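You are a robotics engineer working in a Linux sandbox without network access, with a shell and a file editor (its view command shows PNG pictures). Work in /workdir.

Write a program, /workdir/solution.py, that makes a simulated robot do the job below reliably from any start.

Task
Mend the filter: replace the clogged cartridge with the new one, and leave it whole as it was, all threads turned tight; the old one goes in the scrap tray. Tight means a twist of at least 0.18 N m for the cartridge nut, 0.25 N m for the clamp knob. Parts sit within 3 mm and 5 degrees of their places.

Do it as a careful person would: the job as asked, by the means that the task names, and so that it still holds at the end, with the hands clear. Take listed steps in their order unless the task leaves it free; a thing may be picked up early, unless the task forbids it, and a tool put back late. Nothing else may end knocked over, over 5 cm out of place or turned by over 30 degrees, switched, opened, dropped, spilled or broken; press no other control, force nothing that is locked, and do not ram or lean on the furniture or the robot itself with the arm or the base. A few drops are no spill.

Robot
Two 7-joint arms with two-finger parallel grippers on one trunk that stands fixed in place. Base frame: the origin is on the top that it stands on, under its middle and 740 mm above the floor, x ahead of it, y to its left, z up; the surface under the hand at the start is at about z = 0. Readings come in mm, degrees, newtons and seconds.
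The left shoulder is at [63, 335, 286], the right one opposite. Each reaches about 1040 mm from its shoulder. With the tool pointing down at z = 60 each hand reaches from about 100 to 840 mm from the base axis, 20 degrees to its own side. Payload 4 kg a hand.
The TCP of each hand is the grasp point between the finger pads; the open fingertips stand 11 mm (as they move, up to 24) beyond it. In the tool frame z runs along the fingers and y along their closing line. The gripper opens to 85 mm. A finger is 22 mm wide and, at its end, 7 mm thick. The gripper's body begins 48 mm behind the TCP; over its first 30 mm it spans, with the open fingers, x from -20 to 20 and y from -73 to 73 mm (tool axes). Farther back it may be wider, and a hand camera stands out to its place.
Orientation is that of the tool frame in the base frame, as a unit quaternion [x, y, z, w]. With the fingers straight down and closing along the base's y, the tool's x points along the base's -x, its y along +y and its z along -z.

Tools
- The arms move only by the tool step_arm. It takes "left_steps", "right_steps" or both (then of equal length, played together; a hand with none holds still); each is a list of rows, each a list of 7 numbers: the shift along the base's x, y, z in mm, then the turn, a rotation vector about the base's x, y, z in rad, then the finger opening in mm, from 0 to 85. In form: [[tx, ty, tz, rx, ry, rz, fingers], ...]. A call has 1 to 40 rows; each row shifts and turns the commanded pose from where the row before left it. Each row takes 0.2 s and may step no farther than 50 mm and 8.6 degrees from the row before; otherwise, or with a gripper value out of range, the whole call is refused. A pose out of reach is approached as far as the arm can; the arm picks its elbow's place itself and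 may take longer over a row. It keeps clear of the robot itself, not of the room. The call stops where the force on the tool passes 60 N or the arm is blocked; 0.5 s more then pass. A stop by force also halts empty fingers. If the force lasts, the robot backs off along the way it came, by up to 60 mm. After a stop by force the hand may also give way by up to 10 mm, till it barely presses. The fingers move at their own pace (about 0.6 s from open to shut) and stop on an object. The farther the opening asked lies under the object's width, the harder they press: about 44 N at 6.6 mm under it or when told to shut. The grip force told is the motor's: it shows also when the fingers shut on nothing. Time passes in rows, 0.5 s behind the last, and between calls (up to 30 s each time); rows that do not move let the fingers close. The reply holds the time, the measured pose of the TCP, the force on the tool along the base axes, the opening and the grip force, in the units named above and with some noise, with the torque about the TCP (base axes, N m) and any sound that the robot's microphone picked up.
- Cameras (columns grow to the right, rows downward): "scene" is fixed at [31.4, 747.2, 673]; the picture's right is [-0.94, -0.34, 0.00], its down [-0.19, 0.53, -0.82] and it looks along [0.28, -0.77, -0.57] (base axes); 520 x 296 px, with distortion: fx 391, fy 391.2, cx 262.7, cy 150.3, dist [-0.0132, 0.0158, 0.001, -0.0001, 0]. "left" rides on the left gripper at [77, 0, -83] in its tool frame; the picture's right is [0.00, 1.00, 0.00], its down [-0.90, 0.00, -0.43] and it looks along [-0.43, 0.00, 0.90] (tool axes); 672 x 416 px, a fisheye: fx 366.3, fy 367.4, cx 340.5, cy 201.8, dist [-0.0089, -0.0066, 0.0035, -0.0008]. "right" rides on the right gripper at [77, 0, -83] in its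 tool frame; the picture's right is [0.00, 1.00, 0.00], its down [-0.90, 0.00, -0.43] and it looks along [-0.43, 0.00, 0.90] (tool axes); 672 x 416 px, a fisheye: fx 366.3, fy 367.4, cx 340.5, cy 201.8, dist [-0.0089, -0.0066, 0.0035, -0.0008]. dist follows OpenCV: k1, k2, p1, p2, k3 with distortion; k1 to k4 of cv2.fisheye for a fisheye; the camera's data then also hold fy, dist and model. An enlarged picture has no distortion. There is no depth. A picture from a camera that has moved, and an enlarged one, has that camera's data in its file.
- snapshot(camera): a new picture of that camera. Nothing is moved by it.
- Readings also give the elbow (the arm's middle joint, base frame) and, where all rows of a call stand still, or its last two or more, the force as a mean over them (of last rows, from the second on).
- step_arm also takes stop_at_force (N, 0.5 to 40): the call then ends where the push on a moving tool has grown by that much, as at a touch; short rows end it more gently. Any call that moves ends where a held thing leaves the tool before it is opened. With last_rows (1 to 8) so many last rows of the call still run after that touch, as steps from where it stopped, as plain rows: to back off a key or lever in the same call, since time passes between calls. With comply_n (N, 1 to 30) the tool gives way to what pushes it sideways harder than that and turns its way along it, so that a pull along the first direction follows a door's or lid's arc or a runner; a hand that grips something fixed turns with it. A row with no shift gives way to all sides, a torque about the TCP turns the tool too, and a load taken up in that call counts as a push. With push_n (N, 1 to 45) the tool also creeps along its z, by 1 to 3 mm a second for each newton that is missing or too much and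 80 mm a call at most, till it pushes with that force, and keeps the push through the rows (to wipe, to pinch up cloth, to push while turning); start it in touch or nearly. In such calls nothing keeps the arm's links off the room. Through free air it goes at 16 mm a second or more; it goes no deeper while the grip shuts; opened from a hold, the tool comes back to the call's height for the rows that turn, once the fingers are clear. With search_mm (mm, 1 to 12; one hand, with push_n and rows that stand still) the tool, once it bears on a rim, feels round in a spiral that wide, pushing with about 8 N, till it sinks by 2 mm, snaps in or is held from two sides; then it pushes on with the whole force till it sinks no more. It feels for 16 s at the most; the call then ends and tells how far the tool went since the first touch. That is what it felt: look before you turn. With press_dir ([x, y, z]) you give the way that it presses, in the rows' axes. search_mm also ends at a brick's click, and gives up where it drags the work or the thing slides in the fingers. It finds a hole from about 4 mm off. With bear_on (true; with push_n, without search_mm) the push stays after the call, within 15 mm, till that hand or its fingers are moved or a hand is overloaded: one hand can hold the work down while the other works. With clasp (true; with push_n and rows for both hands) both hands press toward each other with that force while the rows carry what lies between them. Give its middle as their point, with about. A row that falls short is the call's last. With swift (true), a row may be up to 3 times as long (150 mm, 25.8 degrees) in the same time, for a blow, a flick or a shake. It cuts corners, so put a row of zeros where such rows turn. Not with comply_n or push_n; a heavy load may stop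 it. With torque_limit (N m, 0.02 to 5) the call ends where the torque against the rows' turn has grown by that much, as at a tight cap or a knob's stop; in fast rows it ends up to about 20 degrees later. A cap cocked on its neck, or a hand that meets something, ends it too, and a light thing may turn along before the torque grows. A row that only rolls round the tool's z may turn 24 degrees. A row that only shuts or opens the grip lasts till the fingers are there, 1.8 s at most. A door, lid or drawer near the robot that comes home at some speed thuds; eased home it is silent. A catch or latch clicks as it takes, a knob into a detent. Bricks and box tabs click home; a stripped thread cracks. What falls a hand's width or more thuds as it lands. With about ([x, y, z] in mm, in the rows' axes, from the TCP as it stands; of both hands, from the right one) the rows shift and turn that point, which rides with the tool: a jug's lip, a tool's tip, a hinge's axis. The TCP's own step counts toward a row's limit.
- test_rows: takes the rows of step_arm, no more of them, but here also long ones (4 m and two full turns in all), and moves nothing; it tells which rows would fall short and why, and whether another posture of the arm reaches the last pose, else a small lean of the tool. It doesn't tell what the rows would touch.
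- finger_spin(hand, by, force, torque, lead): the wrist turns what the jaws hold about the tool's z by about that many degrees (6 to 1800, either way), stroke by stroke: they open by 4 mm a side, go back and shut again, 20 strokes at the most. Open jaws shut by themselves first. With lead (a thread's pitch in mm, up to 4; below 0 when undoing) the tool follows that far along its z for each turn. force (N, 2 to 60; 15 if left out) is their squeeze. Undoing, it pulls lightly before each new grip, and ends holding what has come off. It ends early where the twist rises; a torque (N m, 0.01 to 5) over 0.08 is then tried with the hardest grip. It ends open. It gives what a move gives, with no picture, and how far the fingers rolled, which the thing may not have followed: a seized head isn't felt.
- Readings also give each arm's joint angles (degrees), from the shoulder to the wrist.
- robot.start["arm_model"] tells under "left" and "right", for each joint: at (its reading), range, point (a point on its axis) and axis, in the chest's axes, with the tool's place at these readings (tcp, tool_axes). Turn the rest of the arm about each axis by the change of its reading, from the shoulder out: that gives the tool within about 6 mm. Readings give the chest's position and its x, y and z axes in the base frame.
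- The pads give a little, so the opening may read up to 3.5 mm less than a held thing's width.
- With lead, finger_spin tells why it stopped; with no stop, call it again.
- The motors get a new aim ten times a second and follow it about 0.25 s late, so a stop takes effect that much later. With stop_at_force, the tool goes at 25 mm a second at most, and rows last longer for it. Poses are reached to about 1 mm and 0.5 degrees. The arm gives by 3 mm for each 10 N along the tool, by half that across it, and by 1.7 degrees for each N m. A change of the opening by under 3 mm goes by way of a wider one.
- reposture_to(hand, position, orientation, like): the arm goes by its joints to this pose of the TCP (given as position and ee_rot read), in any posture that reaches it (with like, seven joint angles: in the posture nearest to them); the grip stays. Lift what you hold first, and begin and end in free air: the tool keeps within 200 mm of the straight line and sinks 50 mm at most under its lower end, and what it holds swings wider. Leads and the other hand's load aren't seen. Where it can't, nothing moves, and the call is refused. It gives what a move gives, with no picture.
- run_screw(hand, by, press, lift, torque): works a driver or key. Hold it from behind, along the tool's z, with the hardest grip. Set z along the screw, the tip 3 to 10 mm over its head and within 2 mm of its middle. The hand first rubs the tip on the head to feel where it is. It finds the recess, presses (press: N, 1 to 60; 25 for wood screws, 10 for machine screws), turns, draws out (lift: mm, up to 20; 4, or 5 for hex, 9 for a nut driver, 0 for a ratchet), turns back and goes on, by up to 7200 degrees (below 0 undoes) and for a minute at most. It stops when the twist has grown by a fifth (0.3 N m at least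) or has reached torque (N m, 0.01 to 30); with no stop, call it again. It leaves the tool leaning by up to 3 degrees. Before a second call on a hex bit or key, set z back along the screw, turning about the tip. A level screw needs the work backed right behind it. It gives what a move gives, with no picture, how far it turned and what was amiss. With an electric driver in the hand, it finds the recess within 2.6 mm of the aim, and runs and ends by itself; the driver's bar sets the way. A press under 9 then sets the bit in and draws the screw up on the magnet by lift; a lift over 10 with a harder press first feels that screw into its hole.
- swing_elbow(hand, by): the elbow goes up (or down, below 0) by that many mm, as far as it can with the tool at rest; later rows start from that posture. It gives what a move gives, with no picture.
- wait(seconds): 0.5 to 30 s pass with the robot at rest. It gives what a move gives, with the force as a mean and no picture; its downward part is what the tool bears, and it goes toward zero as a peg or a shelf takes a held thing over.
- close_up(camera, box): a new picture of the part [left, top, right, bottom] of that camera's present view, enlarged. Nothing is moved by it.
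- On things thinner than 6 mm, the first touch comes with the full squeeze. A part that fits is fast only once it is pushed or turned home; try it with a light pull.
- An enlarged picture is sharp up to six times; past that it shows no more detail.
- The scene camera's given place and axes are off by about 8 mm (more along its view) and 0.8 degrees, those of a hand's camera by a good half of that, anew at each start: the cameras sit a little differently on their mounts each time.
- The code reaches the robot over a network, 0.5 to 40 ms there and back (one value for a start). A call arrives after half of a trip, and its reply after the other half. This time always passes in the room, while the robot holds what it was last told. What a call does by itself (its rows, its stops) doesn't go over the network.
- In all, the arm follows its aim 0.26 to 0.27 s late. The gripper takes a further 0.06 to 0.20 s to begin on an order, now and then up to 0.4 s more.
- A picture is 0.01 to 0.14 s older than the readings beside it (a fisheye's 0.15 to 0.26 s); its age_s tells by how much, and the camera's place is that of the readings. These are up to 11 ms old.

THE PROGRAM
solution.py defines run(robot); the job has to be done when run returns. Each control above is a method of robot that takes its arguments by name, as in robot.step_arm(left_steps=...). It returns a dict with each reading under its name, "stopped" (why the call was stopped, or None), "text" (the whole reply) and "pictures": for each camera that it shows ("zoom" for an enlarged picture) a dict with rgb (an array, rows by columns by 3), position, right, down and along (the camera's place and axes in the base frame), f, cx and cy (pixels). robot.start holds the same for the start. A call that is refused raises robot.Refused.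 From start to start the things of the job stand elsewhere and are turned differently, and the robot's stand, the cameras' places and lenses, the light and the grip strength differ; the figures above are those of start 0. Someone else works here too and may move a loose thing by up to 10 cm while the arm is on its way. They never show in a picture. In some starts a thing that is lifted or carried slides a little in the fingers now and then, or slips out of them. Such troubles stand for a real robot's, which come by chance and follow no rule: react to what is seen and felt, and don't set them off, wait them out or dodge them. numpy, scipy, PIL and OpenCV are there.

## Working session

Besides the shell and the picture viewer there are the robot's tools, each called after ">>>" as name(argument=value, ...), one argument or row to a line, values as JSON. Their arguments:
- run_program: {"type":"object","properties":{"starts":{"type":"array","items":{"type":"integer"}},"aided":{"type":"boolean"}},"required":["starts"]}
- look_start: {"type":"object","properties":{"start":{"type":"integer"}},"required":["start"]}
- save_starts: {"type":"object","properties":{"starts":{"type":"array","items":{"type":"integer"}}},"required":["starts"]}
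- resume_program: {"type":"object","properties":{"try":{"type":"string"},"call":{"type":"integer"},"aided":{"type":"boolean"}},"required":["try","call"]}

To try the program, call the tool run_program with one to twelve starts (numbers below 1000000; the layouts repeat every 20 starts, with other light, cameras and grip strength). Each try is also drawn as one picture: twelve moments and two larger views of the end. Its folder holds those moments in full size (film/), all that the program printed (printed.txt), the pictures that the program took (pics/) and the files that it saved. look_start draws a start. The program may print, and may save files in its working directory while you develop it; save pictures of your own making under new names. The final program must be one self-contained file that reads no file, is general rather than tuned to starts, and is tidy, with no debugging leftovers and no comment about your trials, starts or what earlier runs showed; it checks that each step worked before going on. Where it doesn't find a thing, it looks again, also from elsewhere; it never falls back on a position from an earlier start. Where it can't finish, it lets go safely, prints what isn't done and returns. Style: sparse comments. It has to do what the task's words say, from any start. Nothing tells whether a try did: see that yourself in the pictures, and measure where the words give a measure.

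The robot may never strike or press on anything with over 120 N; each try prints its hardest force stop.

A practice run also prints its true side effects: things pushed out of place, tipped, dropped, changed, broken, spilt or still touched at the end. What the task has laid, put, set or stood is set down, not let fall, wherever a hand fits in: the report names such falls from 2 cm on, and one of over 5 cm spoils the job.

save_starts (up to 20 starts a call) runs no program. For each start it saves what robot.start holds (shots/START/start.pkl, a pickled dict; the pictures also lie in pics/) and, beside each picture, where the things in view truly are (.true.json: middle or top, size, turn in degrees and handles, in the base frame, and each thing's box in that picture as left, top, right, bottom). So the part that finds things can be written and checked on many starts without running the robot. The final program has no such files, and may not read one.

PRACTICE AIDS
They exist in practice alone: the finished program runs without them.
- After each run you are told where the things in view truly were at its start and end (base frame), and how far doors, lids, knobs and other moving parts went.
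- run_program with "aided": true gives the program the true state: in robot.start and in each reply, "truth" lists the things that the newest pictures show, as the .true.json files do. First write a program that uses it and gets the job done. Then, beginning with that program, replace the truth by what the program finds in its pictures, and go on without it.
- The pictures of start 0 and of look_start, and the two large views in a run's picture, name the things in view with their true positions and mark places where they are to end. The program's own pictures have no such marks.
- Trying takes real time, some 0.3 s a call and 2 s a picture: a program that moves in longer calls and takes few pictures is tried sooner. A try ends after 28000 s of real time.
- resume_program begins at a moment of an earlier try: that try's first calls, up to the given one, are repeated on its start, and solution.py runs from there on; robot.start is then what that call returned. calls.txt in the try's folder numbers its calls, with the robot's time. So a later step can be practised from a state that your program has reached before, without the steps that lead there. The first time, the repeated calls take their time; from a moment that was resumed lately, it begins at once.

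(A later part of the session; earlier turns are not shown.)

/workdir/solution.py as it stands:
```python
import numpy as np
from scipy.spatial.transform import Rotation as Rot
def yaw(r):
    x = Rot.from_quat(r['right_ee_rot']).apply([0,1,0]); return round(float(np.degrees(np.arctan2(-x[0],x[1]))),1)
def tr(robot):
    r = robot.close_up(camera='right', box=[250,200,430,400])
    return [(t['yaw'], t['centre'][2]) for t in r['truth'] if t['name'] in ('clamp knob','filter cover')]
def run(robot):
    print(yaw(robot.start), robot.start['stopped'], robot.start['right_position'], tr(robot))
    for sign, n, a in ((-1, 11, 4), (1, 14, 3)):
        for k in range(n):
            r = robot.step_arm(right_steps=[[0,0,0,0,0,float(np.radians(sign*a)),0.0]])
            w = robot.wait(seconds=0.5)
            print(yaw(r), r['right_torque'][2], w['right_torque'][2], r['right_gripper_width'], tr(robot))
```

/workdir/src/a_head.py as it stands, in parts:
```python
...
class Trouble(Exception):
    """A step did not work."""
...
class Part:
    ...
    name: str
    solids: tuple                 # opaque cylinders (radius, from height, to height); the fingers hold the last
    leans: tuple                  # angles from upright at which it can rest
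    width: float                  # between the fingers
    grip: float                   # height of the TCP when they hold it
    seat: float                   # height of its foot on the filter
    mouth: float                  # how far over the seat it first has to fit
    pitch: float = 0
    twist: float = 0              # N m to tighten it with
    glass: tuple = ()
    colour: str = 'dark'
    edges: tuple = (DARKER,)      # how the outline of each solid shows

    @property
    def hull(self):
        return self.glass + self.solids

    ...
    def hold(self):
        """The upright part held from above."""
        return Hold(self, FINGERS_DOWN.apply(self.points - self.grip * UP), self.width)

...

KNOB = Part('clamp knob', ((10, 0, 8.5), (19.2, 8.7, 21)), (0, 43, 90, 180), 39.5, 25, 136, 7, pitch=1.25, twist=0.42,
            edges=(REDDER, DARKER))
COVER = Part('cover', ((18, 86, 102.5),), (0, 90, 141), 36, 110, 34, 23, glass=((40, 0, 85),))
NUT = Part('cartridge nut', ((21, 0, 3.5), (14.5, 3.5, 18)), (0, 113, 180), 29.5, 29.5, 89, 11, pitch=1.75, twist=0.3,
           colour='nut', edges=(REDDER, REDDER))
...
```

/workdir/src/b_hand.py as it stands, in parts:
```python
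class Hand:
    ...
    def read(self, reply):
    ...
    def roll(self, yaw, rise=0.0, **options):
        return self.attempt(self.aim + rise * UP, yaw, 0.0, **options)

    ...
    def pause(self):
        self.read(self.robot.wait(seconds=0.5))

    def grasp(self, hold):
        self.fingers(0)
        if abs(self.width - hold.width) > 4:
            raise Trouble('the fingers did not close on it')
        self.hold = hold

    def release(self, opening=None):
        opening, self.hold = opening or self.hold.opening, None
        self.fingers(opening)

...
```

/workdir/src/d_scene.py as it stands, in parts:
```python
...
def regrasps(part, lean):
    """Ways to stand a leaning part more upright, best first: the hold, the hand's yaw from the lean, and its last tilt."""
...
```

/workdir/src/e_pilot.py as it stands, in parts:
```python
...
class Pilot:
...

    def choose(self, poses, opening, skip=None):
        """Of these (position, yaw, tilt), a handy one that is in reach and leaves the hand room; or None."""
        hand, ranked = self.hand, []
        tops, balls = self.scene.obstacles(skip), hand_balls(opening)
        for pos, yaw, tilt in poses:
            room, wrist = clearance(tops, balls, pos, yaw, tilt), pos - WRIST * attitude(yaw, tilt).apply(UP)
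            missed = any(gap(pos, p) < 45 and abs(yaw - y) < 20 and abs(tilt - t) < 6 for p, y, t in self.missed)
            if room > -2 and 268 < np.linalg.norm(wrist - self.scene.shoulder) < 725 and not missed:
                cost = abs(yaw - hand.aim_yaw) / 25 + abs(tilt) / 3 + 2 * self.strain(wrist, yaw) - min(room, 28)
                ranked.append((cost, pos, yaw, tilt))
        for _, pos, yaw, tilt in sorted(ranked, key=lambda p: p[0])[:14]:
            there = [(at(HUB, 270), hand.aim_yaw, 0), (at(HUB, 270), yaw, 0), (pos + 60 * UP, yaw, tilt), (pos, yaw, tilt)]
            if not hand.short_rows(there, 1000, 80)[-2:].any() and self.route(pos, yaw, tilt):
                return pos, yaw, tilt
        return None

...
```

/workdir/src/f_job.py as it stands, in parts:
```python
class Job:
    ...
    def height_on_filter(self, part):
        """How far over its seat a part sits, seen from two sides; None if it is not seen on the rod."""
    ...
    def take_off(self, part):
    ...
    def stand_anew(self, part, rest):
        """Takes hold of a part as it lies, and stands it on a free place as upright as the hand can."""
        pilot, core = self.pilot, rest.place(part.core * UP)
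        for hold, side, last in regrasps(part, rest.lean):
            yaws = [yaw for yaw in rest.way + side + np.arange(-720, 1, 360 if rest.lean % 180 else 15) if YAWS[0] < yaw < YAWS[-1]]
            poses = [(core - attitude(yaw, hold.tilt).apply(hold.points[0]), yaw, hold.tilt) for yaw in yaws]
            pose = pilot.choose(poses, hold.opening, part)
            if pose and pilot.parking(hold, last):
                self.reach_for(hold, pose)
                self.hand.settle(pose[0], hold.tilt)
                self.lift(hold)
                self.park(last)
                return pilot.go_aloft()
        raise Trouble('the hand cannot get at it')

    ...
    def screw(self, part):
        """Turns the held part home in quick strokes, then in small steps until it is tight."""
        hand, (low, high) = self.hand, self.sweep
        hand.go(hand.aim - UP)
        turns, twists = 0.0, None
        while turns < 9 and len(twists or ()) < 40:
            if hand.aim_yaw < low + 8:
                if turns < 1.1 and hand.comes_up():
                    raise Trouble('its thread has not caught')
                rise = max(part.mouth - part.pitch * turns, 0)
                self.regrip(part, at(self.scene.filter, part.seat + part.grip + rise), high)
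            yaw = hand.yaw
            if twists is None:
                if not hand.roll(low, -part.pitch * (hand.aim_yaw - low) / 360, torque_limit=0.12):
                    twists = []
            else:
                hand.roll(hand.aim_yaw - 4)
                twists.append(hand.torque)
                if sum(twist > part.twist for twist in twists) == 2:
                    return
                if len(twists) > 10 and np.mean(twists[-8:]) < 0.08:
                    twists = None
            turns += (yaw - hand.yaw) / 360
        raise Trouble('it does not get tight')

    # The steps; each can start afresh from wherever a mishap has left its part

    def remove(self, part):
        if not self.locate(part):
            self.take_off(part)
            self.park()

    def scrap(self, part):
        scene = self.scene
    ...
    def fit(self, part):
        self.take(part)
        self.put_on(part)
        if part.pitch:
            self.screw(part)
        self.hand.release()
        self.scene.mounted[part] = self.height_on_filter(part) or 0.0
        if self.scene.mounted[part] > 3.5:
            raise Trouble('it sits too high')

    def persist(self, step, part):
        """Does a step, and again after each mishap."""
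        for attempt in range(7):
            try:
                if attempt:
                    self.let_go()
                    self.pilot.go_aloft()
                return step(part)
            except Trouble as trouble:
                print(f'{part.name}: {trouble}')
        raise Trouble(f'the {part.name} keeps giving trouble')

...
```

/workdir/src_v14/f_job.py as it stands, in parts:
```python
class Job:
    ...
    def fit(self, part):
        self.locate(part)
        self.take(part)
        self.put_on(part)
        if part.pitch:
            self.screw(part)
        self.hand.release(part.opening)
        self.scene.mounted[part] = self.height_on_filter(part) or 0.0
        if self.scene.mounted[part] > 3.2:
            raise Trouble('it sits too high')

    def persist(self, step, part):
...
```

>>> resume_program(
  try="016_start5",
  call=890,
  aided=true,
)

```text
start 5: the program ran to its end; ended at 1176 s after 76 calls; force stops 0; side effects: vf knob is still touched; picture: runs/021_start5/film.png
truly, at the start (base frame, mm): new cartridge middle [226.0, 83.0, 28.0], turned -81.0 degrees; filter cover middle [135.0, 200.0, 85.0], turned -90.0 degrees; cartridge nut middle [135.0, 200.0, 98.0], turned -90.0 degrees; clamp knob middle [135.0, 200.0, 147.0], turned -90.0 degrees; clogged cartridge middle [135.0, 200.0, 62.0], turned -90.0 degrees; scrap top [104.0, -152.0, 4.0], turned -105.0 degrees; leaflet middle [462.0, 90.0, 133.0], turned -97.0 degrees; scrap tray middle [104.0, -152.0, 20.0], turned -105.0 degrees
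truly, at the end (base frame, mm): new cartridge middle [135.0, 200.0, 62.0], turned -82.0 degrees; filter cover middle [134.0, 200.0, 85.0], turned -135.0 degrees; cartridge nut middle [135.0, 200.0, 98.0], turned 121.0 degrees; clamp knob middle [135.0, 200.0, 148.0], turned -159.0 degrees; clogged cartridge middle [105.0, -135.0, 32.0], turned -81.0 degrees; scrap top [104.0, -152.0, 4.0], turned -105.0 degrees; leaflet middle [462.0, 90.0, 133.0], turned -97.0 degrees; scrap tray middle [104.0, -152.0, 20.0], turned -105.0 degrees
71.1 None [136.7, 203.4, 161.1] [(-135.0, 85.0), (174.0, 148.0)]
67.2 -0.02 0.0 38.8 [(-135.0, 85.0), (170.0, 148.0)]
63.0 -0.01 -0.04 38.8 [(-135.0, 85.0), (166.0, 148.0)]
59.0 0.0 -0.09 38.8 [(-135.0, 85.0), (162.0, 148.0)]
55.2 -0.02 -0.02 38.8 [(-135.0, 85.0), (158.0, 148.0)]
55.0 -0.05 -0.05 38.8 [(-135.0, 85.0), (158.0, 148.0)]
55.0 -0.05 -0.06 38.8 [(-135.0, 85.0), (158.0, 148.0)]
55.0 -0.04 -0.05 38.8 [(-135.0, 85.0), (158.0, 148.0)]
55.0 -0.08 -0.04 38.8 [(-135.0, 85.0), (158.0, 148.0)]
54.8 0.01 -0.03 38.8 [(-135.0, 85.0), (158.0, 148.0)]
54.8 -0.02 -0.03 38.8 [(-135.0, 85.0), (158.0, 148.0)]
54.8 -0.01 0.0 38.8 [(-135.0, 85.0), (158.0, 148.0)]
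57.9 -0.06 -0.03 38.8 [(-135.0, 85.0), (161.0, 148.0)]
60.7 -0.06 -0.04 38.8 [(-135.0, 85.0), (164.0, 148.0)]
63.8 -0.03 -0.03 38.8 [(-135.0, 85.0), (167.0, 148.0)]
66.8 -0.02 -0.04 38.8 [(-135.0, 85.0), (170.0, 148.0)]
69.7 -0.05 -0.06 38.8 [(-135.0, 85.0), (173.0, 148.0)]
72.6 -0.05 -0.06 38.8 [(-135.0, 85.0), (176.0, 148.0)]
75.8 -0.07 -0.04 38.8 [(-135.0, 85.0), (179.0, 148.0)]
78.7 -0.07 -0.06 38.8 [(-135.0, 85.0), (-178.0, 148.0)]
81.9 -0.07 -0.07 38.8 [(-135.0, 85.0), (-174.0, 148.0)]
85.1 -0.05 0.01 38.8 [(-135.0, 85.0), (-171.0, 148.0)]
87.8 -0.04 -0.04 38.8 [(-135.0, 85.0), (-168.0, 148.0)]
90.7 0.02 -0.02 38.8 [(-135.0, 85.0), (-165.0, 148.0)]
94.0 -0.02 -0.04 38.8 [(-135.0, 85.0), (-162.0, 148.0)]
96.7 -0.01 -0.06 38.8 [(-135.0, 85.0), (-159.0, 148.0)]
```

>>> resume_program(
  try="016_start2",
  call=590,
  aided=true,
)

```text
start 2: the program ran to its end; ended at 907 s after 76 calls; force stops 0; side effects: vf knob is still touched; picture: runs/022_start2/film.png
truly, at the start (base frame, mm): new cartridge middle [30.0, 162.0, 28.0], turned 155.0 degrees; filter cover middle [235.0, 150.0, 85.0], turned -90.0 degrees; cartridge nut middle [235.0, 150.0, 98.0], turned -90.0 degrees; clamp knob middle [235.0, 150.0, 147.0], turned -90.0 degrees; clogged cartridge middle [235.0, 150.0, 62.0], turned -90.0 degrees; scrap top [361.0, -148.0, 4.0], turned -95.0 degrees; leaflet middle [503.0, 176.0, 133.0], turned -100.0 degrees; scrap tray middle [361.0, -148.0, 20.0], turned -95.0 degrees
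truly, at the end (base frame, mm): new cartridge middle [234.0, 150.0, 62.0], turned 155.0 degrees; filter cover middle [236.0, 150.0, 85.0], turned -90.0 degrees; cartridge nut middle [235.0, 150.0, 98.0], turned 66.0 degrees; clamp knob middle [235.0, 150.0, 147.0], turned 139.0 degrees; clogged cartridge middle [360.0, -144.0, 32.0], turned -90.0 degrees; scrap top [361.0, -148.0, 4.0], turned -95.0 degrees; leaflet middle [503.0, 176.0, 133.0], turned -100.0 degrees; scrap tray middle [361.0, -148.0, 20.0], turned -95.0 degrees
38.1 stopped in row 3 (right hand): the torque grew by the amount asked; the commanded pose is now the measured one [233.9, 149.4, 160.2] [(-90.0, 85.0), (119.0, 147.0)]
35.1 0.1 0.14 39.3 [(-90.0, 85.0), (116.0, 147.0)]
31.3 0.3 0.06 39.3 [(-90.0, 85.0), (112.0, 147.0)]
27.3 0.38 0.23 39.3 [(-90.0, 85.0), (108.0, 147.0)]
23.5 0.43 0.13 39.3 [(-90.0, 85.0), (105.0, 147.0)]
19.5 0.51 0.26 39.3 [(-90.0, 85.0), (101.0, 147.0)]
15.7 0.55 0.35 39.5 [(-90.0, 85.0), (99.0, 147.0)]
11.7 0.54 0.31 39.5 [(-90.0, 85.0), (98.0, 147.0)]
7.2 0.28 -0.05 39.5 [(-90.0, 85.0), (98.0, 147.0)]
3.6 0.43 0.06 39.5 [(-90.0, 85.0), (98.0, 147.0)]
-0.7 0.35 0.09 39.3 [(-90.0, 85.0), (98.0, 147.0)]
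-4.6 0.31 -0.11 39.0 [(-90.0, 85.0), (98.0, 147.0)]
-3.4 -0.5 -0.4 39.0 [(-90.0, 85.0), (100.0, 147.0)]
-0.3 -0.48 -0.19 39.0 [(-90.0, 85.0), (102.0, 147.0)]
2.9 -0.44 -0.32 39.0 [(-90.0, 85.0), (105.0, 147.0)]
5.8 -0.34 -0.32 39.0 [(-90.0, 85.0), (108.0, 147.0)]
9.2 -0.17 -0.2 39.0 [(-90.0, 85.0), (112.0, 147.0)]
12.3 -0.16 -0.16 39.0 [(-90.0, 85.0), (115.0, 147.0)]
15.4 -0.07 -0.18 39.0 [(-90.0, 85.0), (118.0, 147.0)]
18.2 -0.08 0.03 39.0 [(-90.0, 85.0), (121.0, 147.0)]
21.6 -0.01 -0.08 39.0 [(-90.0, 85.0), (124.0, 147.0)]
24.4 -0.08 -0.1 39.0 [(-90.0, 85.0), (127.0, 147.0)]
27.5 -0.07 -0.03 39.0 [(-90.0, 85.0), (130.0, 147.0)]
30.4 -0.03 -0.08 39.0 [(-90.0, 85.0), (133.0, 147.0)]
33.5 0.02 -0.01 39.0 [(-90.0, 85.0), (136.0, 147.0)]
36.6 -0.03 -0.03 39.0 [(-90.0, 85.0), (139.0, 147.0)]
```

```bash
cd /workdir && for f in runs/01[3-8]*/log.txt; do grep -A12 -E '^ +> height_on_filter' $f | grep -E '# height_on_filter' ; done | sed -E 's/ = [0-9.]+$/ = num/' | sort | uniq -c
python - <<'EOF'
import re
p='src/a_head.py'; s=open(p).read()
s=s.replace("twist: float = 0              # N m to tighten it with","twist: float = 0              # N m from which it counts as tight")
s=s.replace("twist=0.42","twist=0.25").replace("twist=0.3,","twist=0.18,")
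open(p,'w').write(s)
p='src/f_job.py'; s=open(p).read()
s=s.replace("""                if sum(twist > part.twist for twist in twists) == 2:
                    return
""","""                if sum(twist > 1.7 * part.twist for twist in twists) == 2:
                    return
""")
s=s.replace("""            turns += (yaw - hand.yaw) / 360
        raise Trouble('it does not get tight')
""","""            turns += (yaw - hand.yaw) / 360
        if sum(twist > 1.3 * part.twist for twist in twists or ()) < 4:
            raise Trouble('it does not get tight')
""")
s=s.replace("""        if self.scene.mounted[part] > 3.5:
            raise""","""        if self.scene.mounted[part] > 3.2:
            self.take_off(part)
            raise""")
s=s.replace("for attempt in range(7):","for attempt in range(9):")
s=s.replace("""        for hold, side, last in regrasps(part, rest.lean):
""","""        for room, (hold, side, last) in product((8, -2), regrasps(part, rest.lean)):
""")
s=s.replace("pose = pilot.choose(poses, hold.opening, part)\n            if pose and","pose = pilot.choose(poses, hold.opening, part, room)\n            if pose and")
open(p,'w').write(s)
p='src/e_pilot.py'; s=open(p).read()
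s=s.replace("def choose(self, poses, opening, skip=None):","def choose(self, poses, opening, skip=None, least_room=-2):")
s=s.replace("if room > -2 and 268","if room > least_room and 268")
open(p,'w').write(s)
EOF
grep -n "twist" src/*.py
```

```text
     15   # height_on_filter cartridge nut = None
      3   # height_on_filter cartridge nut = num
     15   # height_on_filter clamp knob = None
      4   # height_on_filter clamp knob = num
     26   # height_on_filter cover = None
      4   # height_on_filter cover = num
     21   # height_on_filter new cartridge = None
      5   # height_on_filter new cartridge = num
src/a_head.py:52:    twist: float = 0              # N m from which it counts as tight
src/a_head.py:91:KNOB = Part('clamp knob', ((10, 0, 8.5), (19.2, 8.7, 21)), (0, 43, 90, 180), 39.5, 25, 136, 7, pitch=1.25, twist=0.25,
src/a_head.py:94:NUT = Part('cartridge nut', ((21, 0, 3.5), (14.5, 3.5, 18)), (0, 113, 180), 29.5, 29.5, 89, 11, pitch=1.75, twist=0.18,
src/f_job.py:281:        turns, twists = 0.0, None
src/f_job.py:282:        while turns < 9 and len(twists or ()) < 40:
src/f_job.py:289:            if twists is None:
src/f_job.py:291:                    twists = []
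src/f_job.py:294:                twists.append(hand.torque)
src/f_job.py:295:                if sum(twist > 1.7 * part.twist for twist in twists) == 2:
src/f_job.py:297:                if len(twists) > 10 and np.mean(twists[-8:]) < 0.08:
src/f_job.py:298:                    twists = None
src/f_job.py:300:        if sum(twist > 1.3 * part.twist for twist in twists or ()) < 4:
```

```bash
cd /workdir && for f in runs/01[6-8]*/log.txt; do echo $f $(grep -E '# height_on_filter' $f | sed -E 's/.*height_on_filter (\w+ )?(\w+) =/\2/' | tr '\n' ','); done; grep -h -B3 -E '# height_on_filter.*= [0-9]' runs/01[6-8]*/log.txt | grep fit_part | awk '{print $3,$4,$NF}' | paste - - | sort | awk '{print}' | cut -c1-70 | head -50
```

```text
runs/016_start10/log.txt cartridge 1.17,nut 1.89,cover 0.92,knob 0.15,
runs/016_start15/log.txt cover None,cartridge 0.36,nut 0.96,cover 0,knob 0,
runs/016_start2/log.txt cartridge 0.43,nut 1.62,cover 0.69,knob 0,
runs/016_start5/log.txt cover 0.49,cartridge 0.37,nut 1.28,cover 0.44,knob 0,
runs/017_start0/log.txt cartridge None,cartridge None,cartridge None,cartridge 1.22,nut None,nut None,nut 1.21,cover None,cover 0.86,knob None,knob None,knob None,knob None,knob None,knob None,
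runs/017_start14/log.txt cartridge None,cartridge None,cartridge None,cartridge 0.89,nut None,nut 1.12,cover None,cover None,cover None,cover None,cover 0.15,knob 0,knob None,knob None,knob None,knob None,knob None,
runs/017_start18/log.txt cartridge None,cartridge None,cartridge None,cartridge 0.53,nut None,nut 0.91,cover None,cover 0.71,knob None,knob None,
runs/017_start6/log.txt cartridge None,cartridge None,cartridge None,cartridge None,cartridge None,cartridge None,
runs/018_start0/log.txt cartridge None,cartridge 0.33,nut None,nut None,nut None,nut 1.11,cover None,cover None,cover None,cover 6.37,cover 6.12,cover 6.17,cover 6.03,
runs/018_start14/log.txt cartridge None,cartridge None,cartridge 0.26,nut None,nut None,nut None,nut 1.06,cover None,cover None,cover None,cover None,cover 0.42,knob None,knob 0,
runs/018_start18/log.txt cartridge None,cartridge 0.78,nut None,nut None,nut None,nut 1.08,cover None,cover None,cover None,cover 0.56,knob None,knob 0,
runs/018_start6/log.txt cartridge None,cartridge 0.31,nut None,nut None,nut None,nut 0.94,cover None,cover None,cover None,cover 0.44,knob None,knob 0,
cartridge nut 0.91)	cartridge nut 0.91)
cartridge nut 0.92)	cartridge nut 0.92)
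cartridge nut 0.92)	cartridge nut 0.92)
cartridge nut 0.92)	cartridge nut 0.92)
cartridge nut 0.92)	cartridge nut 0.92)
cartridge nut 0.92)	cartridge nut 0.92)
cartridge nut 0.92)	cartridge nut 0.92)
cartridge nut 0.92)	cartridge nut 0.92)
cartridge nut 0.92)	cartridge nut 0.92)
cartridge nut 0.92)	cartridge nut 0.92)
cartridge nut 0.92)	cartridge nut 0.92)
clamp knob 0.8)	clamp knob 0.11)
clamp knob 0.84)	clamp knob 0.86)
clamp knob 0.89)	clamp knob 0.43)
clamp knob 0.9)	clamp knob 0.9)
clamp knob 0.9)	clamp knob 0.91)
clamp knob 0.92)	clamp knob 0.93)
clamp knob 0.93)	clamp knob 0.47)
clamp knob 0.96)	clamp knob 0.96)
cover (([134.21 0.96)	cover (([134.21 0.96)
cover (([135.51 0.94)	cover (([135.51 0.94)
cover (([235.45 0.96)	cover (([235.45 0.96)
cover (([284.24 0.94)	cover (([284.24 0.94)
cover (([284.42 0.92)	cover (([284.42 0.92)
cover (([284.56 0.95)	cover (([284.56 0.95)
cover (([284.66 0.93)	cover (([284.66 0.93)
cover (([284.86 0.91)	cover (([284.86 0.91)
cover (([284.86 0.93)	cover (([284.86 0.93)
cover (([284.97 0.93)	cover (([284.97 0.93)
cover (([285.13 0.93)	cover (([285.13 0.93)
cover (([285.14 0.92)	cover (([285.14 0.92)
cover (([285.16 0.95)	cover (([285.16 0.95)
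cover (([285.18 0.94)	cover (([285.18 0.94)
cover (([285.85 0.94)	cover (([285.85 0.94)
new cartridge 0.74)	new cartridge 0.73)
new cartridge 0.77)	new cartridge 0.77)
new cartridge 0.78)	new cartridge 0.78)
new cartridge 0.78)	new cartridge 0.78)
new cartridge 0.79)	new cartridge 0.79)
new cartridge 0.8)	new cartridge 0.8)
new cartridge 0.8)	new cartridge 0.8)
new cartridge 0.81)	new cartridge 0.81)
new cartridge 0.82)	new cartridge 0.82)
new cartridge 0.83)	new cartridge 0.83)
new cartridge 0.84)	new cartridge 0.84)
```

```bash
cd /workdir && python - <<'EOF'
p='src/f_job.py'; s=open(p).read()
old=s[s.index("        self.hand.release()\n        self.scene.mounted[part] = self.height_on_filter(part) or 0.0"):s.index("            self.take_off(part)\n            raise Trouble('it sits too high')")]
new="""        felt = max(self.hand.pos[2] - part.seat - part.grip, 0)
        self.hand.release()
        seen = self.height_on_filter(part)
        self.scene.mounted[part] = felt if seen is None else seen
        if self.scene.mounted[part] > 3.2:
"""
s=s.replace(old,new)
open(p,'w').write(s)
EOF
cat > dev/x_break.py <<'EOF'


_screw = Job.screw
def screw(self, part):
    _screw(self, part)
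    hand = self.hand
    hand.release(); hand.pause(); hand.grasp(part.hold)
    out = [hand.torque]
    for _ in range(6):
        hand.roll(hand.aim_yaw + 2); out.append(hand.torque)
    print('UNDO', part.name, out)
    _screw(self, part)
Job.screw = screw
EOF
cat src/[a-f]_*.py dev/hooks.py dev/x_break.py > solution.py && python -c "import solution" && sed -n '/def fit(self/,/def persist/p' src/f_job.py
```

```text
    def fit(self, part):
        self.take(part)
        self.put_on(part)
        if part.pitch:
            self.screw(part)
        felt = max(self.hand.pos[2] - part.seat - part.grip, 0)
        self.hand.release()
        seen = self.height_on_filter(part)
        self.scene.mounted[part] = felt if seen is None else seen
        if self.scene.mounted[part] > 3.2:
            self.take_off(part)
            raise Trouble('it sits too high')

    def persist(self, step, part):
```

>>> run_program(
  starts=[1,3,5,8,11,12,16,19],
  aided=true,
)

```text
start 1: the program ran to its end; ended at 874 s after 623 calls; force stops 0; side effects: none; picture: runs/023_start1/film.png
truly, at the start (base frame, mm): new cartridge middle [334.0, 97.0, 28.0], turned 59.0 degrees; filter cover middle [285.0, 200.0, 85.0], turned -90.0 degrees; cartridge nut middle [285.0, 200.0, 98.0], turned -90.0 degrees; clamp knob middle [285.0, 200.0, 147.0], turned -90.0 degrees; clogged cartridge middle [285.0, 200.0, 62.0], turned -90.0 degrees; scrap top [228.0, -160.0, 4.0], turned -66.0 degrees; leaflet middle [633.0, 74.0, 133.0], turned -82.0 degrees; scrap tray middle [228.0, -160.0, 20.0], turned -66.0 degrees
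truly, at the end (base frame, mm): new cartridge middle [285.0, 201.0, 62.0], turned 59.0 degrees; filter cover middle [286.0, 200.0, 85.0], turned -90.0 degrees; cartridge nut middle [285.0, 200.0, 98.0], turned 94.0 degrees; clamp knob middle [285.0, 200.0, 147.0], turned -7.0 degrees; clogged cartridge middle [232.0, -147.0, 32.0], turned -105.0 degrees; scrap top [228.0, -160.0, 4.0], turned -66.0 degrees; scrap tray middle [228.0, -160.0, 20.0], turned -66.0 degrees
UNDO cartridge nut [0.08, -0.18, -0.14, -0.18, -0.3, -0.39, -0.35]
UNDO clamp knob [-0.04, -0.45, -0.42, -0.25, -0.35, -0.36, -0.17]
The filter is mended.
t 873.8 cpu 33

start 3: the program ran to its end; ended at 1076 s after 774 calls; force stops 0; side effects: none; picture: runs/023_start3/film.png
truly, at the start (base frame, mm): new cartridge middle [320.0, 45.0, 28.0], turned -79.0 degrees; filter cover middle [285.0, 200.0, 85.0], turned -90.0 degrees; cartridge nut middle [285.0, 200.0, 98.0], turned -90.0 degrees; clamp knob middle [285.0, 200.0, 147.0], turned -90.0 degrees; clogged cartridge middle [285.0, 200.0, 62.0], turned -90.0 degrees; scrap top [277.0, -139.0, 4.0], turned -88.0 degrees; leaflet middle [548.0, 60.0, 133.0], turned -81.0 degrees; scrap tray middle [277.0, -139.0, 20.0], turned -88.0 degrees
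truly, at the end (base frame, mm): new cartridge middle [285.0, 201.0, 62.0], turned -86.0 degrees; filter cover middle [286.0, 200.0, 85.0], turned -86.0 degrees; cartridge nut middle [285.0, 200.0, 98.0], turned 49.0 degrees; clamp knob middle [285.0, 200.0, 147.0], turned 11.0 degrees; clogged cartridge middle [284.0, -134.0, 32.0], turned -92.0 degrees; scrap top [277.0, -139.0, 4.0], turned -88.0 degrees; scrap tray middle [277.0, -139.0, 20.0], turned -88.0 degrees; leaflet middle [548.0, 60.0, 133.0], turned -81.0 degrees
cover: it slipped out of the fingers
clogged cartridge: it slipped out of the fingers
new cartridge: it slipped out of the fingers
cartridge nut: it is no longer where it was
UNDO cartridge nut [-0.13, -0.26, -0.32, -0.29, -0.23, -0.22, -0.17]
UNDO clamp knob [0.21, -0.47, -0.34, -0.51, -0.46, -0.13, -0.45]
The filter is mended.
t 1075.8 cpu 56

start 5: the program ran to its end; ended at 1092 s after 874 calls; force stops 0; side effects: none; picture: runs/023_start5/film.png
truly, at the start (base frame, mm): new cartridge middle [226.0, 83.0, 28.0], turned -81.0 degrees; filter cover middle [135.0, 200.0, 85.0], turned -90.0 degrees; cartridge nut middle [135.0, 200.0, 98.0], turned -90.0 degrees; clamp knob middle [135.0, 200.0, 147.0], turned -90.0 degrees; clogged cartridge middle [135.0, 200.0, 62.0], turned -90.0 degrees; scrap top [104.0, -152.0, 4.0], turned -105.0 degrees; leaflet middle [462.0, 90.0, 133.0], turned -97.0 degrees; scrap tray middle [104.0, -152.0, 20.0], turned -105.0 degrees
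truly, at the end (base frame, mm): new cartridge middle [135.0, 200.0, 62.0], turned -81.0 degrees; filter cover middle [134.0, 199.0, 85.0], turned -94.0 degrees; cartridge nut middle [135.0, 200.0, 98.0], turned 113.0 degrees; clamp knob middle [135.0, 200.0, 147.0], turned -22.0 degrees; clogged cartridge middle [100.0, -138.0, 32.0], turned -60.0 degrees; scrap top [104.0, -152.0, 4.0], turned -105.0 degrees; leaflet middle [462.0, 90.0, 133.0], turned -97.0 degrees; scrap tray middle [104.0, -152.0, 20.0], turned -105.0 degrees
UNDO cartridge nut [-0.03, -0.26, -0.41, -0.2, -0.26, -0.22, -0.16]
UNDO clamp knob [0.47, -0.36, -0.57, -0.56, -0.52, -0.25, 0.06]
The filter is mended.
t 1092.3 cpu 40

start 8: the program ran to its end; ended at 910 s after 648 calls; force stops 0; side effects: none; picture: runs/023_start8/film.png
truly, at the start (base frame, mm): new cartridge middle [111.0, 44.0, 28.0], turned -10.0 degrees; filter cover middle [235.0, 150.0, 85.0], turned -90.0 degrees; cartridge nut middle [235.0, 150.0, 98.0], turned -90.0 degrees; clamp knob middle [235.0, 150.0, 147.0], turned -90.0 degrees; clogged cartridge middle [235.0, 150.0, 62.0], turned -90.0 degrees; scrap top [172.0, -142.0, 4.0], turned 168.0 degrees; leaflet middle [478.0, 171.0, 133.0], turned -72.0 degrees
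truly, at the end (base frame, mm): new cartridge middle [236.0, 150.0, 62.0], turned -11.0 degrees; filter cover middle [235.0, 150.0, 85.0], turned -90.0 degrees; cartridge nut middle [235.0, 150.0, 98.0], turned -13.0 degrees; clamp knob middle [235.0, 150.0, 147.0], turned -46.0 degrees; clogged cartridge middle [178.0, -133.0, 32.0], turned -105.0 degrees; scrap top [172.0, -142.0, 4.0], turned 168.0 degrees; scrap tray middle [172.0, -142.0, 20.0], turned 168.0 degrees; leaflet middle [478.0, 171.0, 133.0], turned -72.0 degrees
UNDO cartridge nut [-0.1, -0.22, -0.35, -0.43, -0.35, -0.07, -0.25]
UNDO clamp knob [0.21, -0.32, -0.33, -0.22, -0.23, -0.01, -0.05]
The filter is mended.
t 909.9 cpu 35

start 11: the program ran to its end; ended at 879 s after 634 calls; force stops 0; side effects: none; picture: runs/023_start11/film.png
truly, at the start (base frame, mm): new cartridge middle [69.0, 167.0, 28.0], turned 173.0 degrees; filter cover middle [285.0, 200.0, 85.0], turned -90.0 degrees; cartridge nut middle [285.0, 200.0, 98.0], turned -90.0 degrees; clamp knob middle [285.0, 200.0, 147.0], turned -90.0 degrees; clogged cartridge middle [285.0, 200.0, 62.0], turned -90.0 degrees; scrap top [279.0, -161.0, 4.0], turned -105.0 degrees; leaflet middle [633.0, 209.0, 133.0], turned -82.0 degrees; scrap tray middle [279.0, -161.0, 20.0], turned -105.0 degrees
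truly, at the end (base frame, mm): new cartridge middle [286.0, 200.0, 62.0], turned 173.0 degrees; filter cover middle [285.0, 201.0, 85.0], turned -90.0 degrees; cartridge nut middle [285.0, 200.0, 98.0], turned 36.0 degrees; clamp knob middle [285.0, 200.0, 147.0], turned 27.0 degrees; clogged cartridge middle [273.0, -161.0, 32.0], turned -105.0 degrees; scrap top [279.0, -161.0, 4.0], turned -105.0 degrees; scrap tray middle [279.0, -161.0, 20.0], turned -105.0 degrees
UNDO cartridge nut [0.14, -0.28, -0.4, -0.21, -0.23, -0.19, -0.07]
UNDO clamp knob [0.02, 0.01, -0.29, -0.22, -0.5, -0.36, -0.43]
The filter is mended.
t 879.0 cpu 34

start 12: the program ran to its end; ended at 856 s after 635 calls; force stops 0; side effects: none; picture: runs/023_start12/film.png
truly, at the start (base frame, mm): new cartridge middle [352.0, -135.0, 28.0], turned 134.0 degrees; filter cover middle [285.0, 50.0, 85.0], turned -90.0 degrees; cartridge nut middle [285.0, 50.0, 98.0], turned -90.0 degrees; clamp knob middle [285.0, 50.0, 147.0], turned -90.0 degrees; clogged cartridge middle [285.0, 50.0, 62.0], turned -90.0 degrees; scrap top [345.0, -273.0, 4.0], turned -91.0 degrees; leaflet middle [576.0, 14.0, 133.0], turned -80.0 degrees; scrap tray middle [345.0, -273.0, 20.0], turned -91.0 degrees
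truly, at the end (base frame, mm): new cartridge middle [286.0, 49.0, 62.0], turned 134.0 degrees; filter cover middle [286.0, 51.0, 85.0], turned -90.0 degrees; cartridge nut middle [285.0, 50.0, 98.0], turned 63.0 degrees; clamp knob middle [285.0, 50.0, 147.0], turned -12.0 degrees; clogged cartridge middle [346.0, -275.0, 32.0], turned -90.0 degrees; scrap top [345.0, -273.0, 4.0], turned -91.0 degrees; scrap tray middle [345.0, -273.0, 20.0], turned -91.0 degrees; leaflet middle [576.0, 14.0, 133.0], turned -80.0 degrees
UNDO cartridge nut [-0.02, -0.17, -0.33, -0.43, -0.53, -0.47, -0.3]
UNDO clamp knob [0.22, -0.41, -0.52, -0.28, -0.31, -0.45, -0.09]
The filter is mended.
t 855.9 cpu 33

start 16: the program ran to its end; ended at 987 s after 697 calls; force stops 0; side effects: none; picture: runs/023_start16/film.png
truly, at the start (base frame, mm): new cartridge middle [96.0, 60.0, 28.0], turned -16.0 degrees; filter cover middle [185.0, 200.0, 85.0], turned -90.0 degrees; cartridge nut middle [185.0, 200.0, 98.0], turned -90.0 degrees; clamp knob middle [185.0, 200.0, 147.0], turned -90.0 degrees; clogged cartridge middle [185.0, 200.0, 62.0], turned -90.0 degrees; scrap top [235.0, -167.0, 4.0], turned -87.0 degrees; leaflet middle [548.0, 123.0, 133.0], turned -85.0 degrees
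truly, at the end (base frame, mm): new cartridge middle [186.0, 200.0, 62.0], turned -20.0 degrees; filter cover middle [186.0, 199.0, 85.0], turned -105.0 degrees; cartridge nut middle [185.0, 200.0, 98.0], turned -159.0 degrees; clamp knob middle [185.0, 200.0, 147.0], turned -36.0 degrees; clogged cartridge middle [257.0, -155.0, 32.0], turned -90.0 degrees; scrap top [235.0, -167.0, 4.0], turned -87.0 degrees; scrap tray middle [235.0, -167.0, 20.0], turned -87.0 degrees; leaflet middle [548.0, 123.0, 133.0], turned -85.0 degrees
new cartridge: it is no longer where it was
UNDO cartridge nut [0.0, -0.24, -0.33, -0.35, -0.31, -0.26, -0.18]
UNDO clamp knob [0.15, -0.34, -0.51, -0.49, -0.4, 0.03, -0.38]
The filter is mended.
t 987.3 cpu 48

start 19: the program ran to its end; ended at 969 s after 697 calls; force stops 0; side effects: none; picture: runs/023_start19/film.png
truly, at the start (base frame, mm): new cartridge middle [98.0, 67.0, 28.0], turned 24.0 degrees; filter cover middle [285.0, 200.0, 85.0], turned -90.0 degrees; cartridge nut middle [285.0, 200.0, 98.0], turned -90.0 degrees; clamp knob middle [285.0, 200.0, 147.0], turned -90.0 degrees; clogged cartridge middle [285.0, 200.0, 62.0], turned -90.0 degrees; scrap top [329.0, -58.0, 4.0], turned -61.0 degrees; scrap tray middle [329.0, -58.0, 20.0], turned -61.0 degrees; leaflet middle [593.0, 256.0, 133.0], turned -80.0 degrees
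truly, at the end (base frame, mm): new cartridge middle [286.0, 201.0, 62.0], turned 25.0 degrees; filter cover middle [286.0, 200.0, 85.0], turned -90.0 degrees; cartridge nut middle [285.0, 200.0, 98.0], turned 35.0 degrees; clamp knob middle [285.0, 200.0, 147.0], turned -8.0 degrees; clogged cartridge middle [332.0, -53.0, 32.0], turned -120.0 degrees; scrap top [329.0, -58.0, 4.0], turned -61.0 degrees; scrap tray middle [329.0, -58.0, 20.0], turned -61.0 degrees
cartridge nut: it is no longer where it was
UNDO cartridge nut [0.13, -0.16, -0.26, -0.33, -0.41, -0.35, -0.3]
UNDO clamp knob [0.17, -0.48, -0.49, -0.47, -0.39, -0.23, -0.04]
The filter is mended.
t 969.2 cpu 46
```

```bash
cd /workdir && python - <<'EOF'
import re,glob
for n in sorted(glob.glob('runs/023_*')):
    L=open(n+'/log.txt').read().split('\n')
    ks=[k for k,l in enumerate(L) if l.startswith('  > screw')]
    for k in ks[::2]:
        j=next(j for j in range(k+1,len(L)) if L[j].startswith('  > screw'))
        seg=[x for x in L[k:j] if ' step_a ' in x]
        i=max(i for i,x in enumerate(seg) if 'stopped' in x)
        print(n[5:],L[k].split()[-1],[float(re.search(r' T (\S+)',x).group(1)) for x in seg[i:]])
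EOF
```

```text
023_start1 nut [-0.13, 0.32, 0.38, 0.0, 0.08, -0.18, -0.14, -0.18, -0.3, -0.39, -0.35]
023_start1 knob [-0.04, 0.06, 0.13, 0.2, 0.27, 0.35, 0.17, 0.4, 0.47, 0.66, 0.0, -0.04, -0.45, -0.42, -0.25, -0.35, -0.36, -0.17]
023_start11 nut [-0.07, 0.19, 0.2, 0.27, 0.18, 0.23, 0.39, 0.48, -0.01, 0.14, -0.28, -0.4, -0.21, -0.23, -0.19, -0.07]
023_start11 knob [-0.13, 0.12, 0.23, 0.19, 0.22, 0.33, 0.59, 0.65, -0.02, 0.02, 0.01, -0.29, -0.22, -0.5, -0.36, -0.43]
023_start12 nut [-0.24, 0.35, 0.61, 0.01, -0.02, -0.17, -0.33, -0.43, -0.53, -0.47, -0.3]
023_start12 knob [-0.11, 0.1, 0.2, 0.07, 0.17, 0.32, 0.13, 0.42, 0.24, 0.45, 0.67, 0.0, 0.22, -0.41, -0.52, -0.28, -0.31, -0.45, -0.09]
023_start16 nut [-0.26, 0.3, 0.41, 0.45, 0.01, 0.0, -0.24, -0.33, -0.35, -0.31, -0.26, -0.18]
023_start16 knob [-0.13, 0.14, 0.12, 0.33, 0.35, 0.41, 0.37, 0.35, 0.17, 0.25, 0.56, 0.64, 0.02, 0.15, -0.34, -0.51, -0.49, -0.4, 0.03, -0.38]
023_start19 nut [-0.06, 0.37, 0.48, 0.01, 0.13, -0.16, -0.26, -0.33, -0.41, -0.35, -0.3]
023_start19 knob [-0.02, 0.15, 0.14, 0.06, 0.23, 0.26, 0.37, 0.29, 0.53, 0.47, 0.02, 0.17, -0.48, -0.49, -0.47, -0.39, -0.23, -0.04]
023_start3 nut [-0.09, 0.14, 0.21, 0.32, 0.44, -0.04, -0.13, -0.26, -0.32, -0.29, -0.23, -0.22, -0.17]
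023_start3 knob [-0.01, 0.12, 0.24, 0.35, 0.39, 0.29, 0.17, 0.42, 0.41, 0.59, 0.49, 0.0, 0.21, -0.47, -0.34, -0.51, -0.46, -0.13, -0.45]
023_start5 nut [-0.02, -0.03, 0.12, 0.05, 0.21, 0.21, 0.37, 0.41, 0.0, -0.03, -0.26, -0.41, -0.2, -0.26, -0.22, -0.16]
023_start5 knob [-0.18, 0.21, 0.21, 0.17, 0.3, 0.29, 0.13, 0.37, 0.42, 0.62, 0.44, 0.0, 0.47, -0.36, -0.57, -0.56, -0.52, -0.25, 0.06]
023_start8 nut [-0.01, 0.09, 0.15, 0.21, 0.25, 0.38, 0.38, 0.01, -0.1, -0.22, -0.35, -0.43, -0.35, -0.07, -0.25]
023_start8 knob [-0.1, 0.01, 0.19, 0.32, 0.33, 0.17, 0.02, 0.43, 0.5, 0.01, 0.21, -0.32, -0.33, -0.22, -0.23, -0.01, -0.05]
```

```bash
cd /workdir && python - <<'EOF'
p='src/f_job.py'; s=open(p).read()
old=s[s.index("                twists.append(hand.torque)"):s.index("    # The steps; each can start")]
new="""                twists.append(hand.torque / part.twist)
                # Well over the mark, or steadily over it where the fingers slip.
                if sum(twist > 1.9 for twist in twists) == 2 or sum(twist > 1.3 for twist in twists) == 8:
                    return
                if len(twists) > 10 and np.mean(twists[-8:]) < 0.35:
                    twists = None
            turns += (yaw - hand.yaw) / 360
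        raise Trouble('it does not get tight')

"""
s=s.replace(old,new)
open(p,'w').write(s)
EOF
awk 'length>120{print FILENAME":"FNR": "length": "$0}' src/*.py; cat src/[a-f]_*.py > /tmp/all.py; python - <<'EOF'
import ast,re,collections
src=open('/tmp/all.py').read(); t=ast.parse(src)
words=collections.Counter(re.findall(r'\w+',src))
for n in ast.walk(t):
    if isinstance(n,(ast.FunctionDef,ast.ClassDef)) and words[n.name]<2: print('unused def',n.name)
    if isinstance(n,ast.alias) and words[n.asname or n.name]<2: print('unused import',n.name)
    if isinstance(n,ast.FunctionDef):
        st=[x.id for x in ast.walk(n) if isinstance(x,ast.Name) and isinstance(x.ctx,ast.Store)]+[a.arg for a in n.args.args]
        ld={x.id for x in ast.walk(n) if isinstance(x,ast.Name) and isinstance(x.ctx,ast.Load)}
        for v in set(st)-ld-{'_','self'}: print('unused local',n.name,v)
for n in t.body:
    if isinstance(n,ast.Assign):
        for x in ast.walk(n.targets[0]):
            if isinstance(x,ast.Name) and words[x.id]<2: print('unused const',x.id)
for a in set(re.findall(r'self\.(\w+)',src)):
    if words[a]<2: print('attr',a)
EOF
```

```text
src/c_view.py:52: 140:         self.maps = dict(light=light, red=tint[..., 0], green=-tint.sum(2), table=table, tray=tray, bare=table | tray, thing=~table & ~tray,
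src/c_view.py:157: 121:         across *= 0.3 * np.sign((across * outward).sum(1, keepdims=True)) / np.linalg.norm(across, axis=1, keepdims=True)
src/c_view.py:159: 123:             touch = heading(np.degrees(np.arctan2(eye[1], eye[0]) + side * np.arccos(min(radius / np.hypot(*eye[:2]), 1))))
src/c_view.py:256: 126:         rest, met = best(ground, [(lean, way) for lean in part.leans for way in range(0, 360, 12 if lean % 180 else 360)], 22)
src/c_view.py:268: 121:     return np.where(view.shows('tray', points) | ~view.inside(view.project(points)), 0.01, np.clip(dull, 0, 0.06)).mean()
src/d_scene.py:35: 121:         outlines = [c[:, 0] for c in cv2.findContours(mask, cv2.RETR_EXTERNAL, cv2.CHAIN_APPROX_NONE)[0] if len(c) > 100]
src/d_scene.py:112: 125:             tops.append(at(self.filter, 0) + np.r_[disc(42, 125), disc(21, FILTER_TOP if KNOB in self.mounted else ROD_TOP)])
src/d_scene.py:122: 128:         cost = np.hypot(*(places[:, :2] - self.filter).T) + 8 * np.maximum(-spare, 0) + 2 * np.maximum(abs(reach - 440) - 60, 0)
src/d_scene.py:131: 121:     whole = [(45, 0, -100, 25), (77, 0, -95, 30), (0, 0, -115, 48), (0, 0, -190, 48), (0, 0, -260, 50), (0, 0, -320, 58)]
src/d_scene.py:175: 123:     """Ways to stand a leaning part more upright, best first: the hold, the hand's yaw from the lean, and its last tilt."""
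src/d_scene.py:186: 132:                 ranked.append((goal / 3 + 15 * strain - 20 * contact, Hold(part, points, 2 * solid[0], tilt), 90 - 90 * side, last))
src/e_pilot.py:39: 124:         balls, floor = (hand_balls(hand.hold.width, hand.hold.points), 55) if hand.hold else (hand_balls(hand.opening), 110)
src/e_pilot.py:58: 121:             return self.profile(tops, [(hand.aim, hand.aim_yaw, hand.aim_tilt), (one, hand.aim_yaw, 0), (one, middle, 0),
src/e_pilot.py:98: 123:             there = [(at(HUB, 270), hand.aim_yaw, 0), (at(HUB, 270), yaw, 0), (pos + 60 * UP, yaw, tilt), (pos, yaw, tilt)]
src/f_job.py:151: 123:         self.pilot.travel(at(grip, max(185, grip[2] + 25)), low if part.pitch else float(np.clip(hand.aim_yaw, low, high)))
src/f_job.py:209: 132:             yaws = [yaw for yaw in rest.way + side + np.arange(-720, 1, 360 if rest.lean % 180 else 15) if YAWS[0] < yaw < YAWS[-1]]
unused def run
```

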